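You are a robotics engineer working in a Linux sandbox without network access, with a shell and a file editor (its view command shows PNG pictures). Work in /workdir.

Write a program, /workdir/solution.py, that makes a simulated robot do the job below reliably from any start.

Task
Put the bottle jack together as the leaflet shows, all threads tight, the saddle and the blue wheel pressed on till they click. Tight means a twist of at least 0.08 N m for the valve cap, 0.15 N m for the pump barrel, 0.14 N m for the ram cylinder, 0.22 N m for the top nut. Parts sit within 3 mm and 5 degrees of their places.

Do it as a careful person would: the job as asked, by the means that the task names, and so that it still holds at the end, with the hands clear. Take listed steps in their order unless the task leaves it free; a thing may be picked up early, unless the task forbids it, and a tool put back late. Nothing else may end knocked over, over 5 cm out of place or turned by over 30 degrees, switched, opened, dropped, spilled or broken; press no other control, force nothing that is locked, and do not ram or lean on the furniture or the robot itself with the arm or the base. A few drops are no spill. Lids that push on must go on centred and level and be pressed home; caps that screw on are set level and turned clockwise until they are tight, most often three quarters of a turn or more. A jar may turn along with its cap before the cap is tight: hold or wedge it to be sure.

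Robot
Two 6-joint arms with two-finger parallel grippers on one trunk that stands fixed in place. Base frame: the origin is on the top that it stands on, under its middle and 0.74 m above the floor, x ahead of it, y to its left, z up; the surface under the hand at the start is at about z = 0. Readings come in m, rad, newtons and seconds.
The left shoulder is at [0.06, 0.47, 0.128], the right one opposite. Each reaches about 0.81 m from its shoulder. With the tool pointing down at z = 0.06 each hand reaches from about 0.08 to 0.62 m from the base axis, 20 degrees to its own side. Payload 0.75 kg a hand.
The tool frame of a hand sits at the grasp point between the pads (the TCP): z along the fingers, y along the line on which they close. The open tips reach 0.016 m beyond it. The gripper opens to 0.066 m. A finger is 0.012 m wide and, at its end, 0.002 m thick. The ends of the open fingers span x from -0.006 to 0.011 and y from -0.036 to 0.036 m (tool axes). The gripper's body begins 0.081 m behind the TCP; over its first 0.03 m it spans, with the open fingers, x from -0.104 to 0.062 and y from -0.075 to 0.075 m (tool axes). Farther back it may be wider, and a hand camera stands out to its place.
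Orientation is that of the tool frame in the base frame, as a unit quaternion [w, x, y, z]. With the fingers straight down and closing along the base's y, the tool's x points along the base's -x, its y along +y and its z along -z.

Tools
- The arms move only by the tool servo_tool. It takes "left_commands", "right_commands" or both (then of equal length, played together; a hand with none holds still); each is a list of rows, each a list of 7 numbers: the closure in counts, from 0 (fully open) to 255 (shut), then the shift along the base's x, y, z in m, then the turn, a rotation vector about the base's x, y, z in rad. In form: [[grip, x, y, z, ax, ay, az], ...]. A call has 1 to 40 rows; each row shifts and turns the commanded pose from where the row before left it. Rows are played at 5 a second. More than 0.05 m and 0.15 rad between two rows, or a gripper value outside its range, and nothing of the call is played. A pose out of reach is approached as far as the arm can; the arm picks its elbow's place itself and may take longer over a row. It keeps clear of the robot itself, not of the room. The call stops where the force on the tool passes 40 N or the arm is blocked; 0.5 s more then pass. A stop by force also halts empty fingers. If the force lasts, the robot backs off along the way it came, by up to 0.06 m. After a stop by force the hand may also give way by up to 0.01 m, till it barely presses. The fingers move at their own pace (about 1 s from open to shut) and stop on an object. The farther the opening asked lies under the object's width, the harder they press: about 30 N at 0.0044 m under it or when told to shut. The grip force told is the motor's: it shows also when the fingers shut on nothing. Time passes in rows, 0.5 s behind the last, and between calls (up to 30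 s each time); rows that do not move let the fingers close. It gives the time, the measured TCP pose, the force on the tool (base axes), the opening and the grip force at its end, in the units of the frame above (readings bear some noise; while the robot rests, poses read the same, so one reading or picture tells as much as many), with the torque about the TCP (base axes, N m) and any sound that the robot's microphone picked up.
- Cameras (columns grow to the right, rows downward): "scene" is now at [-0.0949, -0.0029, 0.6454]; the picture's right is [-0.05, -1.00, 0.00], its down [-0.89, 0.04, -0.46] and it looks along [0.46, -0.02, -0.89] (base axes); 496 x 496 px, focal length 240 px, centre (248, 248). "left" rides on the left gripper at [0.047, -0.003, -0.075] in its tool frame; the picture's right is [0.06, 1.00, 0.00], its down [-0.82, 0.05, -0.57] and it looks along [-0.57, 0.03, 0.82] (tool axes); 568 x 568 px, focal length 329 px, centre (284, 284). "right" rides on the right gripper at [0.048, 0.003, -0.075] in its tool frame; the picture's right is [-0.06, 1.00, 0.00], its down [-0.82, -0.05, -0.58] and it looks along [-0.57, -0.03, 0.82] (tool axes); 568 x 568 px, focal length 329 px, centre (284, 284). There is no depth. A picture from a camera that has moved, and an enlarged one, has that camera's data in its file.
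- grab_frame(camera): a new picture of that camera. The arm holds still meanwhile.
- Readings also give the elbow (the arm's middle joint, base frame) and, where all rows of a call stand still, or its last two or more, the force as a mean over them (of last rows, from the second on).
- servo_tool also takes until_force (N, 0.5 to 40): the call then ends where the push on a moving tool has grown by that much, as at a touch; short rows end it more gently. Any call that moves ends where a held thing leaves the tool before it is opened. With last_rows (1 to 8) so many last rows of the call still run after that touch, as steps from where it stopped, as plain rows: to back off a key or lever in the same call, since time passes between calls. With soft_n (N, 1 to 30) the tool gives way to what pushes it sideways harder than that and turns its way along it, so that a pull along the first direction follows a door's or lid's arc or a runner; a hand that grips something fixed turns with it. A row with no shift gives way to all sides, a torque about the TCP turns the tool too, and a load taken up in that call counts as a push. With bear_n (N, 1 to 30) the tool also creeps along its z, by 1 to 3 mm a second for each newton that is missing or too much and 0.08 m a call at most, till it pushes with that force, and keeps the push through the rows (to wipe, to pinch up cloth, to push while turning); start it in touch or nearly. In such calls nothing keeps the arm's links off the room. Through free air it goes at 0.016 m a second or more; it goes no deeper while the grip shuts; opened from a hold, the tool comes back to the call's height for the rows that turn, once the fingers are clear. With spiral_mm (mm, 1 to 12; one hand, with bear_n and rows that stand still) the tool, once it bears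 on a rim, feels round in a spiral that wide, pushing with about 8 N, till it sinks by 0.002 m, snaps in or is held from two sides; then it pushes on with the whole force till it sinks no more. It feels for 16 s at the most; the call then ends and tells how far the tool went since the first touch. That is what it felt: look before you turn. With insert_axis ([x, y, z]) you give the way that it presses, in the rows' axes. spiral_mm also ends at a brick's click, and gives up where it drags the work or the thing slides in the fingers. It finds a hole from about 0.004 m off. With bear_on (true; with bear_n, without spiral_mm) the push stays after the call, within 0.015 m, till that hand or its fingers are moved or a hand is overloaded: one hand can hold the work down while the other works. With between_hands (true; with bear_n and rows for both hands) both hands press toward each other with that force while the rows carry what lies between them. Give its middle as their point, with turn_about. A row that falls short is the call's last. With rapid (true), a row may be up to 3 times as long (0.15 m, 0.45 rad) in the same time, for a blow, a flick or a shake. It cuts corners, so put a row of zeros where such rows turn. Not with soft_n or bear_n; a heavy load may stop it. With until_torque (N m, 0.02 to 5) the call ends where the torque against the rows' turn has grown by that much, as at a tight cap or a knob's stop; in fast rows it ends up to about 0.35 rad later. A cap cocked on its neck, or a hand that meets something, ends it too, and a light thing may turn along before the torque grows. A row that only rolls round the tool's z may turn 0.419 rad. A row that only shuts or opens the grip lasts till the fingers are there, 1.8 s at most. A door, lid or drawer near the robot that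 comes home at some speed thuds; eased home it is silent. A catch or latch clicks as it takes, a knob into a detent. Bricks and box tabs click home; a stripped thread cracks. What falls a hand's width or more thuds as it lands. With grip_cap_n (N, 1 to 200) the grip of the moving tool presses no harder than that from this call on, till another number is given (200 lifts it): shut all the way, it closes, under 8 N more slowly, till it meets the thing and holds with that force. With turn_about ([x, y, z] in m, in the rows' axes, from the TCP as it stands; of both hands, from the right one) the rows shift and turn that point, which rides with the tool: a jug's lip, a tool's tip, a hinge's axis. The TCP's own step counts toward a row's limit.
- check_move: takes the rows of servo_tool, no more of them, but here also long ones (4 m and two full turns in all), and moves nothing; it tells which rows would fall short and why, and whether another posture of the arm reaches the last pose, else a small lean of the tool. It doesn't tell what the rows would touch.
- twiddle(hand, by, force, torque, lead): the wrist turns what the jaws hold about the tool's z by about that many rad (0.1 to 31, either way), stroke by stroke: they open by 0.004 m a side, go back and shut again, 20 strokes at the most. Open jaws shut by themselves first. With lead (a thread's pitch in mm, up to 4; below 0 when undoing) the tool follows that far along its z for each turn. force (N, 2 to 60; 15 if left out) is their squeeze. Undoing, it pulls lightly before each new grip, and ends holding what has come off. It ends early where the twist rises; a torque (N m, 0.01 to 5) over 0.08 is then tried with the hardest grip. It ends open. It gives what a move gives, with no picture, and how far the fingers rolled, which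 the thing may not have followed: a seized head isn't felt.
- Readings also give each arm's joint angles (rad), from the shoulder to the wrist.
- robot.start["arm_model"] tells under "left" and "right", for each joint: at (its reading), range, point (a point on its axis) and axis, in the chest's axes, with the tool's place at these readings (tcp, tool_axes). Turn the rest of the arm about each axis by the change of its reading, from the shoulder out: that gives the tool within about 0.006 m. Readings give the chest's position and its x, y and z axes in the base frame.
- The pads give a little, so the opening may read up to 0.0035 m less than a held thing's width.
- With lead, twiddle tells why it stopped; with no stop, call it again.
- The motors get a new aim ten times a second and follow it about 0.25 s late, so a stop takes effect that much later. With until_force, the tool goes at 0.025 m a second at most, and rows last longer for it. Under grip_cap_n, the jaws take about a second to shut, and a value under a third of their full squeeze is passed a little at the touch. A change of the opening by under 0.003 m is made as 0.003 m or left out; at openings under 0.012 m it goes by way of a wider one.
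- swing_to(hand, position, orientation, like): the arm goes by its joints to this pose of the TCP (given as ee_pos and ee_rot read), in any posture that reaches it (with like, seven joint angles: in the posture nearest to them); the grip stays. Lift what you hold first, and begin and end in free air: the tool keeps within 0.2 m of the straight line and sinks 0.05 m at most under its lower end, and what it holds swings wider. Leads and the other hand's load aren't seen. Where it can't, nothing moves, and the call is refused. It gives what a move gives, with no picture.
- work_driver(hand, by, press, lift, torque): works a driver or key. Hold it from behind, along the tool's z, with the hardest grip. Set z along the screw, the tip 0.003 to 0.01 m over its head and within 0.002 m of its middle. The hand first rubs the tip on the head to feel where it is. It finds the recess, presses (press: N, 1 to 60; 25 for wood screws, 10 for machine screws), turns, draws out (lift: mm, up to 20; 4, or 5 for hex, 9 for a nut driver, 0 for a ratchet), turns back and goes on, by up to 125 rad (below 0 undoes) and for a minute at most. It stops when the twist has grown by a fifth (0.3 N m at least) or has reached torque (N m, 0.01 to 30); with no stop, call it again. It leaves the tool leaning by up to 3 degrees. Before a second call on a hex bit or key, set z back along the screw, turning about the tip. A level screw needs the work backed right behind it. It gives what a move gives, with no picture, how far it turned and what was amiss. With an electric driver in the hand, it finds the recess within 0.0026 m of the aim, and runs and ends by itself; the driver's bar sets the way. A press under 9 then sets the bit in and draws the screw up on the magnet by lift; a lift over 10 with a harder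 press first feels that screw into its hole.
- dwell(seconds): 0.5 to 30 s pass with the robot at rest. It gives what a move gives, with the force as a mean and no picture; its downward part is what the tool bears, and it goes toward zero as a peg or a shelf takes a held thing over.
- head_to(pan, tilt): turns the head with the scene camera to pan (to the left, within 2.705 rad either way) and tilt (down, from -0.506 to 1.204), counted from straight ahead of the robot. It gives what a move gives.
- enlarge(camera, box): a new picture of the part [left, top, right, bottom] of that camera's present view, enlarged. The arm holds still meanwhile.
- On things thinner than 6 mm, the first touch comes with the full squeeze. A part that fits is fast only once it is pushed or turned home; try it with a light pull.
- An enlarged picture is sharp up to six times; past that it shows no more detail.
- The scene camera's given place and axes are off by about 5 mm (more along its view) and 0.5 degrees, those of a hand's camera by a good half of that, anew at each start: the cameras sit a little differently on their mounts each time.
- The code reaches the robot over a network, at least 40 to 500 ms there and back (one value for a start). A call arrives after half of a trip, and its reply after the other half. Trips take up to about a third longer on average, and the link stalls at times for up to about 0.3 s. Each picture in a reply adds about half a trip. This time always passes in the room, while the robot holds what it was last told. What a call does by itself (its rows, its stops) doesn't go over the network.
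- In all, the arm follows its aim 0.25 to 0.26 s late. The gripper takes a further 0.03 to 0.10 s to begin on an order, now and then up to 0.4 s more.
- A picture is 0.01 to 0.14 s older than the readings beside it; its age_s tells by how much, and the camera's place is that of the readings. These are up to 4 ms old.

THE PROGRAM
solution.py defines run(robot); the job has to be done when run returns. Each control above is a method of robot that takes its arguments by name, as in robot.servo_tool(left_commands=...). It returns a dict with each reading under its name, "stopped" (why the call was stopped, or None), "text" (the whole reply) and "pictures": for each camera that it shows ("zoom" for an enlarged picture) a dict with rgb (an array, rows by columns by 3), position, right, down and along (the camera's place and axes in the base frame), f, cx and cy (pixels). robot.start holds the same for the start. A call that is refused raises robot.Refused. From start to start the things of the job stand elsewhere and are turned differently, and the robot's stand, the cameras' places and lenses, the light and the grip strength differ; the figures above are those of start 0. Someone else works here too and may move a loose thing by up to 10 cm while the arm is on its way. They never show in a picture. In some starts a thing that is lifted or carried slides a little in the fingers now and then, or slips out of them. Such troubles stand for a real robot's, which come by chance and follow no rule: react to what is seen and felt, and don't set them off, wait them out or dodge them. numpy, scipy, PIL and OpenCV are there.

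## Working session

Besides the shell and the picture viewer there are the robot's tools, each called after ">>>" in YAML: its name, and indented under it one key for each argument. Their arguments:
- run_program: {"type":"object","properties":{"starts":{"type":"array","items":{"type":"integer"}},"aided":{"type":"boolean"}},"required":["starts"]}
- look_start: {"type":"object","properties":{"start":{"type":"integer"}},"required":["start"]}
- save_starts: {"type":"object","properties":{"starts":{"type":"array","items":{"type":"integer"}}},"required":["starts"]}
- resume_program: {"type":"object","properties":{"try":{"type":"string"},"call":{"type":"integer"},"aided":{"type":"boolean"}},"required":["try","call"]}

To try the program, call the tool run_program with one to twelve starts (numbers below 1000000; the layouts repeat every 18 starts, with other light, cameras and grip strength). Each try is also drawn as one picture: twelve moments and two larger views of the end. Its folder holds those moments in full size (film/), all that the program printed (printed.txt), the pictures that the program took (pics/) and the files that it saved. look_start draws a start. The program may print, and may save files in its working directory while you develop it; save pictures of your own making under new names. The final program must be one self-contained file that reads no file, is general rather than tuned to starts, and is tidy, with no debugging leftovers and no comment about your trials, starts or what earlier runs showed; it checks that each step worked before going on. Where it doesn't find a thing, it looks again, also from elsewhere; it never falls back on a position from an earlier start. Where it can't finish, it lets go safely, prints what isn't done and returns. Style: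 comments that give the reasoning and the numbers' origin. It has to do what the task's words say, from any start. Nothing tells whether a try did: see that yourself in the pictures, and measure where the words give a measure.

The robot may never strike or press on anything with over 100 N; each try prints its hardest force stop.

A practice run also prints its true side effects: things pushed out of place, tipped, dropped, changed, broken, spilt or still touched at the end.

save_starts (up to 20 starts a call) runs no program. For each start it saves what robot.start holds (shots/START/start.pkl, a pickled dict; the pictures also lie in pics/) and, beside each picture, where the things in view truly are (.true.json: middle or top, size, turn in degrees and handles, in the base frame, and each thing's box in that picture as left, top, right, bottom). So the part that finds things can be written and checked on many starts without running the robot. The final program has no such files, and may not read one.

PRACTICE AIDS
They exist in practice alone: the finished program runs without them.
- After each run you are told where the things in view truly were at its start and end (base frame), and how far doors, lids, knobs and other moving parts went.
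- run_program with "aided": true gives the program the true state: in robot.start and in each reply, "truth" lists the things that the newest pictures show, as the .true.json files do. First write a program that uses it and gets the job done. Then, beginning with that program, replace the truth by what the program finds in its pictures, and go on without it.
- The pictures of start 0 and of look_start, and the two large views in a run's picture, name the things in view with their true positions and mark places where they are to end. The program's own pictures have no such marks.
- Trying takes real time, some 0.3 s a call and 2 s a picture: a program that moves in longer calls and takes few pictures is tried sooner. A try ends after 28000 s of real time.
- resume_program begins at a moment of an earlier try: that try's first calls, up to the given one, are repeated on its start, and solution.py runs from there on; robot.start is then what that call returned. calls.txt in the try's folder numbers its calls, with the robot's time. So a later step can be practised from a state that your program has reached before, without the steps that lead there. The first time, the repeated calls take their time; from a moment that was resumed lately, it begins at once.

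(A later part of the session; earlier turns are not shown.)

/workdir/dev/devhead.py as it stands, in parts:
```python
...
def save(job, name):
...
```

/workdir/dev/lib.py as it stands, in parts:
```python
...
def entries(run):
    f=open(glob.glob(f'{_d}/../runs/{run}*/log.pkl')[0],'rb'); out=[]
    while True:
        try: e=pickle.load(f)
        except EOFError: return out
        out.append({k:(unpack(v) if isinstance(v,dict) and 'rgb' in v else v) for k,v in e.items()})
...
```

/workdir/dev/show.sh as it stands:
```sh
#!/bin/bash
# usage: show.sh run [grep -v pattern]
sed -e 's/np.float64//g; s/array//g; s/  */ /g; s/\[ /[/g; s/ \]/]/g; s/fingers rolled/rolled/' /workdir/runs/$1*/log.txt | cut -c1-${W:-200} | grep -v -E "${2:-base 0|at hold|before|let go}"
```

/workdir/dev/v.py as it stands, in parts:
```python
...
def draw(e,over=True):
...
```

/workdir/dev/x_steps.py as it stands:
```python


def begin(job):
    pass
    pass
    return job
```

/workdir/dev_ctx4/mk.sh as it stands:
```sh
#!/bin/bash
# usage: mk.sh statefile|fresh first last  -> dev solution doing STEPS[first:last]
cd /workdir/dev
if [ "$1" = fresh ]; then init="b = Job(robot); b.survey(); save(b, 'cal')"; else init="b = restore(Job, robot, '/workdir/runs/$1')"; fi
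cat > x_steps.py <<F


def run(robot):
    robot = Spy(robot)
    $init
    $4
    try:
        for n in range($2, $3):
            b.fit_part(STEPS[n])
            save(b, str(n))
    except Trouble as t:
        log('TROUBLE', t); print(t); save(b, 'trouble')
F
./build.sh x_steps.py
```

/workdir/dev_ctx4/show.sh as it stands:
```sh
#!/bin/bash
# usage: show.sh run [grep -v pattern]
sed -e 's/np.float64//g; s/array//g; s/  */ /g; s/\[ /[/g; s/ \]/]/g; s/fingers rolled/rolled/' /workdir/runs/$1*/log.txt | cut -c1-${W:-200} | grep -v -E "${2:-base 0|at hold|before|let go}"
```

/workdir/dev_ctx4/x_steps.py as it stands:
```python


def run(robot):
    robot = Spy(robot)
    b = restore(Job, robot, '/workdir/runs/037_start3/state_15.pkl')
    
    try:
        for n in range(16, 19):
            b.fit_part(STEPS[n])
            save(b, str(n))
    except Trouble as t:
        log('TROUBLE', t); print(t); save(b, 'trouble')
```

```bash
cd /workdir/dev; for r in 041_start46 041_start38 041_start53 041_start49 042_start38 042_start53; do echo == $r; W=150 ./show.sh $r 'view|cost' | grep -E 'load (cylinder|ram|tank|nut|lever|handle)|TROUBLE.*slip' | sed -e 's/[()]//g; s/, / /g' | cut -c1-140 | head -14; done; grep -c "left the tool" ../runs/0*/replies.txt | grep -v ':0'
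```

```text
== 041_start46
[355] TROUBLE the barrel slipped out of the fingers
[649] load cylinder 30.800 0.6 [0.31 -0.35 0.73 0.05 -0.32 0.05] 0.71 [0.29 -0.39 0.94 0.13 -0.55 0.14]
[674] load cylinder 31.600 0.71 [-0.55 0.62 0.01 0.17 -0.31 0.] 0.78 [-1.17 0.84 0.75 0.39 -0.01 0.01]
[681] load cylinder 31.600 0.72 [-0.19 0.15 0.26 0.02 0.08 0.] 0.77 [-0.51 0.22 0.63 0.08 0.26 -0.]
[696] load cylinder 31.600 0.73 [-0.4  0.09 0.21 0.11 -0.2  0.] 0.72 [-0.46 0.11 0.31 0.13 -0.19 -0.]
[717] load cylinder 30.800 0.32 [0.41 -0.09 0.41 0.  0.13 0.] 0.49 [0.21 0.83 2.46 -0.11 0.78 -0.11]
[745] load cylinder 30.800 0.51 [-0.17 -0.12 0.97 0.22 0.33 0.22] 0.77 [-0.48 -0.51 2.16 0.15 -0.11 0.15]
[768] load cylinder 31.600 0.74 [-0.65 0.71 0.08 -0.03 -0.2  0.] 0.78 [-1.05 0.82 0.56 0.06 -0.01 0.02]
[775] load cylinder 31.600 0.71 [-0.19 0.07 0.25 -0.04 0.15 0.] 0.76 [-0.62 0.11 0.71 -0.01 0.38 0.]
[852] load ram 21.300 0.33 [0.26 -0.06 0.2  0.02 0.12 0.02] 0.36 [-1.17 0.18 0.16 0.8  -1.36 0.8]
[857] load ram 21.300 0.41 [-0.08 0.05 -0.1  -0.08 -0.24 -0.08] 0.42 [-1.1  0.17 -0.98 -0.08 0.36 -0.07]
[909] load ram 21.300 0.42 [0.22 -0.1  0.2  -0.  0.35 -0.] 0.43 [-0.42 -0.46 -1.5  0.31 -0.06 0.3]
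[911] load ram 21.300 0.41 [-0.03 -0.  0.  -0.01 -0.08 -0.01] 0.45 [-0.54 -0.35 -2.19 -0.12 0.74 -0.13]
[961] load ram 21.300 0.31 [-0.17 -0.1  -0.05 0.01 0.04 0.01] 0.42 [-3.89 -0.24 2.65 -0.15 -1.61 -0.16]
== 041_start38
[71] load cylinder 30.800 0.73 [0.45 -0.14 0.21 0.  -0.04 -0.05] 0.73 [0.44 -0.14 0.37 0.  -0.21 -0.04]
== 041_start53
== 041_start49
== 042_start38
[74] load cylinder 30.800 0.73 [0.32 -0.12 0.22 -0.  -0.07 -0.11] 0.74 [0.3  -0.11 0.39 -0.  -0.24 -0.11]
== 042_start53
[463] TROUBLE the barrel slipped out of the fingers
[1019] load cylinder 30.700 0.38 [0.48 0.02 0.66 -0.09 0.1  -0.09] 0.77 [0.27 0.26 2.14 -0.07 -0.64 -0.06]
[1045] load cylinder 30.700 0.8 [0.58 -1.12 0.71 0.23 0.3  -0.01] 0.8 [0.53 -1.14 0.87 0.25 0.36 -0.03]
[1049] load cylinder 30.700 0.77 [0.  -0.07 0.13 -0.01 -0.04 -0.] 0.77 [-0.01 -0.08 0.17 -0.02 -0.03 -0.]
[1145] load ram 21.500 0.56 [-0.39 0.24 0.34 0.04 -0.24 0.] 0.58 [-0.81 0.29 1.46 0.07 -0.15 0.]
[1175] load ram 21.500 0.37 [0.11 0.1  0.08 0.01 -0.01 0.] 0.48 [-0.72 0.29 0.45 -0.64 16.37 -0.26]
[1181] load ram 21.500 0.43 [-0.13 -0.01 -0.06 -0.01 -0.02 -0.] 0.63 [-1.11 -1.43 0.33 0.44 3.27 0.14]
[1226] load tank 50.300 0.58 [1.35 -1.08 -0.47 0.25 0.21 -0.06] 0.6 [1.4  -1.16 -0.54 0.22 0.18 -0.05]
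[1231] load tank 50.300 0.6 [0.04 -0.13 -0.06 -0.03 -0.02 0.01] 0.59 [0.05 -0.14 -0.07 -0.06 -0.04 0.01]
[1341] load nut 47.000 0.7 [0.75 -1.09 -0.42 -0.1  -0.12 -0.] 0.74 [1.  -1.21 -0.79 -0.13 0.04 0.02]
[1361] load nut 47.000 0.36 [-0.16 -0.05 0.31 0.  -0.03 0.01] 0.73 [1.59 -1.28 -0.61 -0.08 0.09 0.18]
[1365] load nut 47.000 0.71 [0.07 -0.07 -0.09 0.07 -0.01 0.02] 0.69 [0.06 -0.12 -0.07 0.34 -0.  0.18]
[1648] load lever 15.500 0.78 [-0.07 0.38 -0.04 -0.02 -0.2  0.18] 0.78 [-1.01 0.33 0.57 0.03 -0.38 0.15]
[1652] load lever 15.500 0.77 [0.06 0.  0.02 -0.01 -0.11 -0.01] 0.77 [-0.74 -0.05 0.76 -0.05 -0.6  -0.09]
../runs/018_start3/replies.txt:1
../runs/019_start3/replies.txt:1
../runs/020_start3/replies.txt:1
../runs/021_start3/replies.txt:1
../runs/022_start3/replies.txt:2
../runs/041_start46/replies.txt:1
../runs/042_start46/replies.txt:2
../runs/042_start53/replies.txt:1
```

```bash
cd /workdir/dev; export OMP_NUM_THREADS=1; cat > /tmp/t.py <<'E'
from lib import *
from v import draw
E=entries('042_start46'); e=[e for e in E if e['call']==934 and 'pic' in e][-1]
im=draw(e); print(im.shape); Image.fromarray(cv2.resize(im,None,fx=1300/im.shape[1],fy=1300/im.shape[1],interpolation=cv2.INTER_AREA)).save('/tmp/a.png')
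E
python3 - < /tmp/t.py; cat m4_find.py
```

```text
(992, 1984, 3)


# ---------------------------------------------------------------- finding things by colour

GREY, MIRROR, HIDDEN = STEEL, 9, 10   # what a pixel is to look like, beside the stuffs above
MAIN_HUE = {"base": RED, "tank": RED, "handle": RED, "valve": BRASS, "pin": BRASS, "washer": COPPER,
            "wheel": BLUE}


def hues(pic):
    """Each pixel's class by its hue against the table's. Shadows shift the two logarithms by under
    0.1; grey things lie 0.3 toward blue, brass 0.5 from it, and red paint 0.8 toward red. Shadows
    leave the table half of its brightness, so what has but a fifth is a black part."""
    if pic.hues is None:
        rgb = cv2.GaussianBlur(pic.rgb, (0, 0), 0.8) + 6
        red, blue = np.log(rgb[..., 0] / rgb[..., 1]), np.log(rgb[..., 2] / rgb[..., 1])
        r, b, lit = red[::3, ::3], blue[::3, ::3], rgb[::3, ::3, 1] > 35
        tan = lit & (r > -0.05) & (r < 0.45) & (b < -0.12) & (b > -0.85) & (r - b > 0.22)
        if tan.sum() > 200:
            red, blue = red - np.median(r[tan]), blue - np.median(b[tan])
            pic.level = np.median(pic.rgb[::3, ::3, 1][tan])
        label = np.full(red.shape, TABLE, np.uint8)
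        label[(blue - 0.5 * red > 0.17) | (pic.rgb[..., 1] < 0.2 * pic.level)] = GREY
        label[blue < -0.3] = BRASS
        label[(red > 0.25) & (blue < 0.05 - 0.15 * red) & (red > -0.8 * blue)] = COPPER
        label[(red > 0.4) & (blue >= 0.05 - 0.15 * red)] = RED
        label[(red > 0.05) & (blue > 0.27)] = RED   # paint with a sheen on it
        label[blue - red > 1.0] = BLUE
        pic.hues = label
    return pic.hues


def looks(pic, stuff, rays, normal):
    """The class that a surface shows. Bright steel shows the grey room only where it mirrors
    something above the horizon; elsewhere it takes on the colour of what lies around it."""
    rising = (rays - 2 * np.sum(rays * normal, axis=1)[:, None] * normal) @ pic.T[2, :3] > 0.1
    look = np.where(np.isin(stuff, (BLACK, PAPER, FINGER)), GREY, stuff)
    return np.where((stuff == STEEL) & ~rising, MIRROR, look)


class Stencil:
    """The classes that a body should show, on every step-th pixel of a box around it."""

    def __init__(self, pic, solids, T, others=()):
        seen = carry(T, np.vstack([s.points[::3] for s in solids]))
        at = pic.pixels(seen)
        self.step = max(1, int(np.sqrt(np.prod(np.ptp(at, axis=0))) / 28))
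        rim = max(2, int(3 * MM * pic.f / seen[:, 2].mean() / self.step))
        self.corner = np.maximum(at.min(axis=0) // self.step - rim - 1, -40).astype(int)
        end = np.minimum(at.max(axis=0) // self.step + rim + 2, pic.size // self.step + 40).astype(int)
        end = np.maximum(end, self.corner + 1)
        grid = np.stack(np.meshgrid(*map(np.arange, self.corner, end)), axis=-1) * self.step
        rays = pic.rays(grid.reshape(-1, 2))
        _, owner, stuff, normal = cast([(solids, T), *others], rays)
        self.look = np.where(owner > 0, HIDDEN, looks(pic, stuff, rays, normal)).reshape(grid.shape[:2])
        self.body = (owner == 0).reshape(grid.shape[:2])
        grown = cv2.dilate(self.body.astype(np.uint8), np.ones((2 * rim + 1,) * 2, np.uint8)) > 0
        self.rim = grown & (owner < 0).reshape(grid.shape[:2])

    def brightness(self, pic):
        """How bright the body's grey faces are against the table."""
        rows, columns = np.nonzero(self.body & (self.look == GREY))
        pixels = (np.c_[columns, rows] + self.corner) * self.step
        return np.median(pic.colours(pixels[None])[..., 1]) / pic.level if len(rows) else 0

    def scores(self, label, reach):
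        """For each shift within reach steps: the share of the body that shows its colour, less the
        share of its surroundings that shows one of its colours too."""
        small = label[::self.step, ::self.step]
        pad = reach + 42
        small = cv2.copyMakeBorder(small, pad, pad, pad, pad, cv2.BORDER_CONSTANT, value=HIDDEN)
        (x, y), (h, w) = self.corner + pad - reach, self.look.shape
        window = small[y:y + h + 2 * reach, x:x + w + 2 * reach]
        sure = self.body & (self.look != MIRROR) & (self.look != TABLE)
        total = np.zeros((2 * reach + 1,) * 2, np.float32)
        if sure.sum() < 8 or window.shape != (h + 2 * reach, w + 2 * reach):
            return total

        def part(shows, mask):
            return cv2.matchTemplate(shows.astype(np.float32), mask.astype(np.float32), cv2.TM_CCORR)

        # What lies outside the picture counts neither way, as long as half of the body is inside.
        cut = np.any(window == HIDDEN)
        body, rim = (np.maximum(part(window != HIDDEN, mask), mask.sum() / 2 + 1) if cut else mask.sum() + 1
                     for mask in (sure, self.rim))
        for hue in np.unique(self.look[sure]):
            share = np.mean(self.look[sure] == hue)
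            shows = (window == hue) | ((window == COPPER) & (hue == RED))   # red that mirrors the table
            total += part(shows, sure & (self.look == hue)) / body - min(1, 3 * share) * part(shows, self.rim) / rim
        return total


def on_plane(pic, pixel, height):
    """The place at that height which a pixel shows."""
    ray = pic.rays(pixel) @ pic.T[:3, :3].T
    return pic.T[:3, 3] + ray * (height - pic.T[2, 3]) / np.minimum(ray[..., 2:], -0.05)


def middle(solids):
    points = np.vstack([s.points for s in solids])
    return (points.min(axis=0) + points.max(axis=0)) / 2


def best_shift(pic, solids, T, reach, others=()):
    """The pixel, within reach of where the middle of a body is expected, at which its colours are
    best shown, and the score there. T is in the camera's axes."""
    stencil = Stencil(pic, solids, T, others)
    steps = int(reach / stencil.step) + 1
    scores = stencil.scores(hues(pic), steps)
    row, column = np.unravel_index(scores.argmax(), scores.shape)
    return scores[row, column], pic.pixels(carry(T, middle(solids))) + (np.array([column, row]) - steps) * stencil.step


def match(pic, solids, T, reach, others=()):
    """Slide a body over the table, by up to reach pixels, to where its colours are. Gives the
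    score and the pose; T is in the base frame."""
    score, pixel = best_shift(pic, solids, inv(pic.T) @ T, reach, others)
    centre = carry(T, middle(solids))
    return score, shifted(T, on_plane(pic, pixel, centre[2]) - centre)


def spun(solids, T, angle):
    """The pose of a body that is turned on the spot."""
    centre = carry(T, middle(solids))
    return pose(centre, Z * angle) @ pose(-centre) @ T


def settle(pic, solids, T, reach, others=()):
    """Fit a body that rests on the table to the picture, within reach pixels: first by its colours, as gleams
    and shadows have edges too. Gives a score of up to 1, and the pose, in which it rests as it did."""
    # A tall body's top shifts by more pixels than its middle does, so the first match may overshoot.
    for reach in (reach, 0.4 * reach, 0.15 * reach)[:3 if reach > 8 else 1]:
        score, T = match(pic, solids, T, reach, others)
    half = np.abs(carry(pose(rot=T[:3, :3]), np.vstack([s.points for s in solids]) - middle(solids))[:, :2]).max()
    for step in (0.003 / half, -0.003 / half, 0.0015 / half, -0.0015 / half) if abs(T[2, 2]) < 0.5 or half > 0.04 else ():
        for _ in range(5):
            trial = match(pic, solids, spun(solids, T, step), 4, others)
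            if trial[0] <= score:
                break
            score, T = trial
    centre = carry(T, middle(solids))
    frame, found = pose(centre), inv(pic.T) @ T
    for reach in (max(6, 2.5 * MM * pic.f / np.linalg.norm(centre - pic.T[:3, 3])), 4):
        found, share, _ = fit(pic, solids, found, [3 * MM, 3 * MM, 0.3 * MM, 0.002, 0.002, 0.1], others, reach,
                              inv(pic.T) @ T, inv(T) @ frame)
    colour = Stencil(pic, solids, found, others).scores(hues(pic), 0)[0, 0]
    moved = pic.T @ found @ inv(T) @ frame
    level = pose([*moved[:2, 3], centre[2]], Z * yaw_of(moved)) @ inv(frame) @ T
    return (colour + min(share / 0.75, 1)) / 2, level


def patches(pic, hue, free):
    """The patches of one class where free allows, as (middle pixel, half size in pixels, area in m^2)."""
    mask = cv2.morphologyEx(((hues(pic) == hue) & free).astype(np.uint8), cv2.MORPH_OPEN, np.ones((2, 2)))
    mask = cv2.morphologyEx(mask, cv2.MORPH_CLOSE, np.ones((5, 5)))
    _, _, stats, centres = cv2.connectedComponentsWithStats(mask)
    found = []
    for (x, y, w, h, area), centre in zip(stats[1:], centres[1:]):
        scale = np.linalg.norm(on_plane(pic, centre, 0.015) - pic.T[:3, 3]) / pic.f
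        if area * scale ** 2 > 50 * MM ** 2:
            found.append((centre, max(w, h) / 2, area * scale ** 2))
    return found


def sightings(pic, solids, hue, rests, free, others=()):
    """Where in the picture a body could be that shows mostly that hue, as a list of (score, pose)."""
    marked = [s for s in solids if s.stuff == hue] or solids
    found = []
    for pixel, half, area in patches(pic, hue, free):
        for rest, period in rests:
            centre = carry(rest, middle(marked))
            if hue == GREY and rest[2, 2] > 0.9:
                centre[2] = carry(rest, 2 * middle(solids) * Z)[2]
            length = np.ptp(carry(rest, np.vstack([s.points for s in solids]))[:, :2], axis=0).max()
            trials = []
            for yaw in np.arange(0, period, max(6 * DEG, min(20 * DEG, 0.018 / length))) if period else [0]:
                T = pose(on_plane(pic, pixel, centre[2]), Z * yaw) @ pose(-centre) @ rest
                if not trials:
                    shown = Stencil(pic, solids, inv(pic.T) @ T)
                    scale = np.linalg.norm(carry(T, middle(marked)) - pic.T[:3, 3]) / pic.f * shown.step
                    if area < 0.3 * np.sum(shown.look == hue) * scale ** 2:
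                        break
                trials.append(match(pic, solids, T, half + 4))
            trials.sort(key=lambda trial: -trial[0])
            kept = []
            for score, T in trials:
                if score > max(0.35, trials[0][0] - 0.15) and all(np.linalg.norm(turn_of(inv(T) @ K)) > 0.5 for K in kept):
                    kept.append(T)
            for T in kept[:3]:
                score, T = settle(pic, solids, T, 4, others)
                # Black parts have a third of the table's brightness at most, steel ones over a half.
                if hue == GREY and (Stencil(pic, solids, inv(pic.T) @ T).brightness(pic) < 0.44) != (solids[0].stuff == BLACK):
                    score -= 0.25
                found.append((score, T))
    return sorted(found, key=lambda sighting: -sighting[0])


def find_leaflet(pic):
    """The leaflet's foot is a straight notch in the table as seen from above: paper behind it,
    table before it and beside its ends."""
    cell = 4 * MM
    xs, ys = np.arange(0.25, 0.8, cell), np.arange(-0.6, 0.6, cell)
    grid = np.stack([*np.meshgrid(xs, ys, indexing="ij"), np.zeros((len(xs), len(ys)))], axis=-1)
    notch = np.zeros((20, 131), np.float32)
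    notch[:5, 13:-13], notch[5:10, 13:-13] = 1 / 525, -1 / 525
    notch[10:, :13] = notch[10:, -13:] = 1 / 260
    notch[10:, 13:26] = notch[10:, -26:-13] = -1 / 260
    best = (-np.inf, None)
    for yaw in np.arange(-15, 15.1, 1) * DEG:
        at = pic.pixels(carry(inv(pic.T) @ pose(rot=Z * yaw), grid)).astype(np.float32)
        table = cv2.remap((hues(pic) == TABLE).astype(np.float32), at[..., 0], at[..., 1], cv2.INTER_LINEAR)
        scores = cv2.matchTemplate(table, notch, cv2.TM_CCORR) / 2
        i, j = np.unravel_index(scores.argmax(), scores.shape)
        if scores[i, j] > best[0]:
            best = scores[i, j], pose(rot=Z * yaw) @ pose((xs[i + 5] - cell / 2, ys[j + 65], 0))
    return best[1]


def open_table(pic, bodies=()):
    """The pixels that show the table and are not covered by one of the bodies."""
    step = 4
    grid = np.stack(np.meshgrid(*(np.arange(0, n + step, step) for n in pic.size)), axis=-1)
    x, y, _ = np.moveaxis(on_plane(pic, grid, 0), -1, 0)
    free = (x > -0.1) & (x < 0.8) & (np.abs(y) < 0.64)
    owner = cast([(solids, inv(pic.T) @ T) for solids, T in bodies], pic.rays(grid[free]))[1]
    free[free] = owner < 0
    free = cv2.erode(free.astype(np.uint8), np.ones((3, 3)), borderValue=1)
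    free = np.kron(free, np.ones((step, step), np.uint8))[2:pic.size[1] + 2, 2:pic.size[0] + 2] > 0
    return free & (cv2.erode(pic.rgb.max(axis=2), np.ones((7, 7))) > 0)   # a mosaic has empty corners
```

View /tmp/a.png

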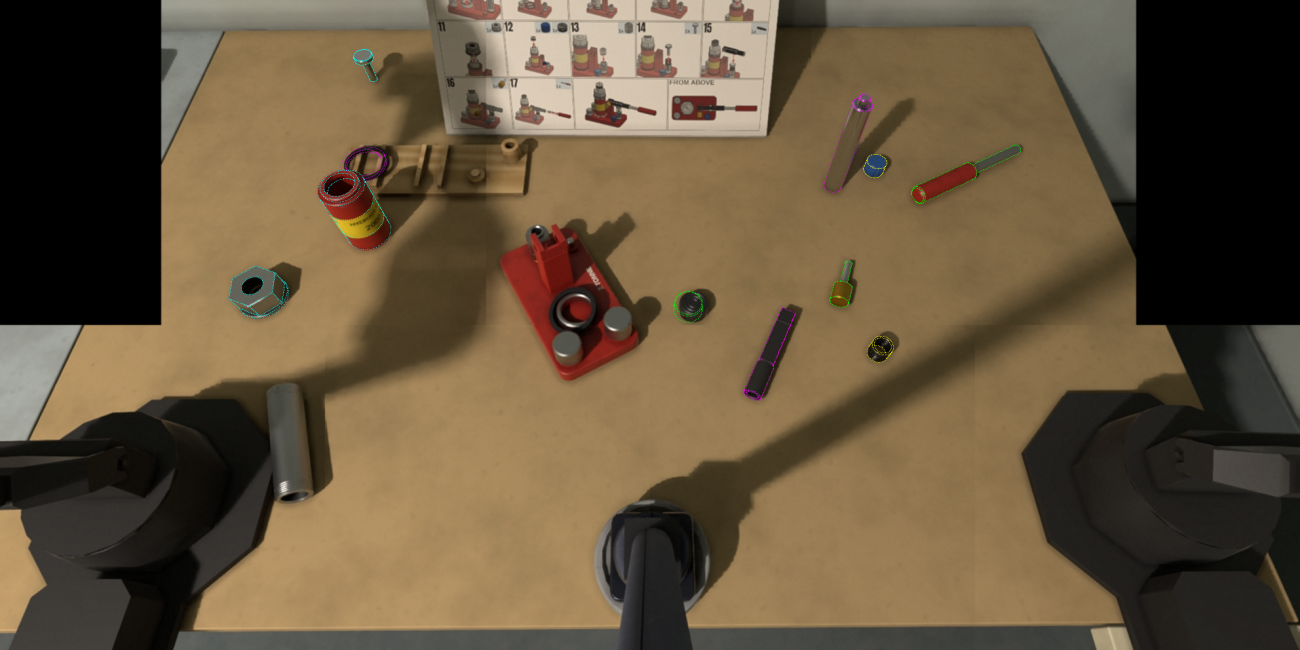

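```bash
cd /workdir/dev; wc -l m[0-9]*.py devhead.py; cat mk.sh
```

```text
   259 m1_geometry.py
   144 m2_parts.py
   135 m3_vision.py
   229 m4_find.py
   199 m5_arm.py
   130 m6_room.py
   356 m7_bench.py
   357 m8_plan.py
   603 m9_job.py
    69 devhead.py
  2481 total
#!/bin/bash
# usage: mk.sh fresh|statefile [python run on job before work]  -> dev solution
cd /workdir/dev
if [ "$1" = fresh ]; then init="pass"; else init="job = restore(Job, job.robot, '/workdir/runs/$1')"; fi
cat > x_steps.py <<F


def begin(job):
    $init
    ${2:-pass}
    return job
F
./build.sh x_steps.py
```

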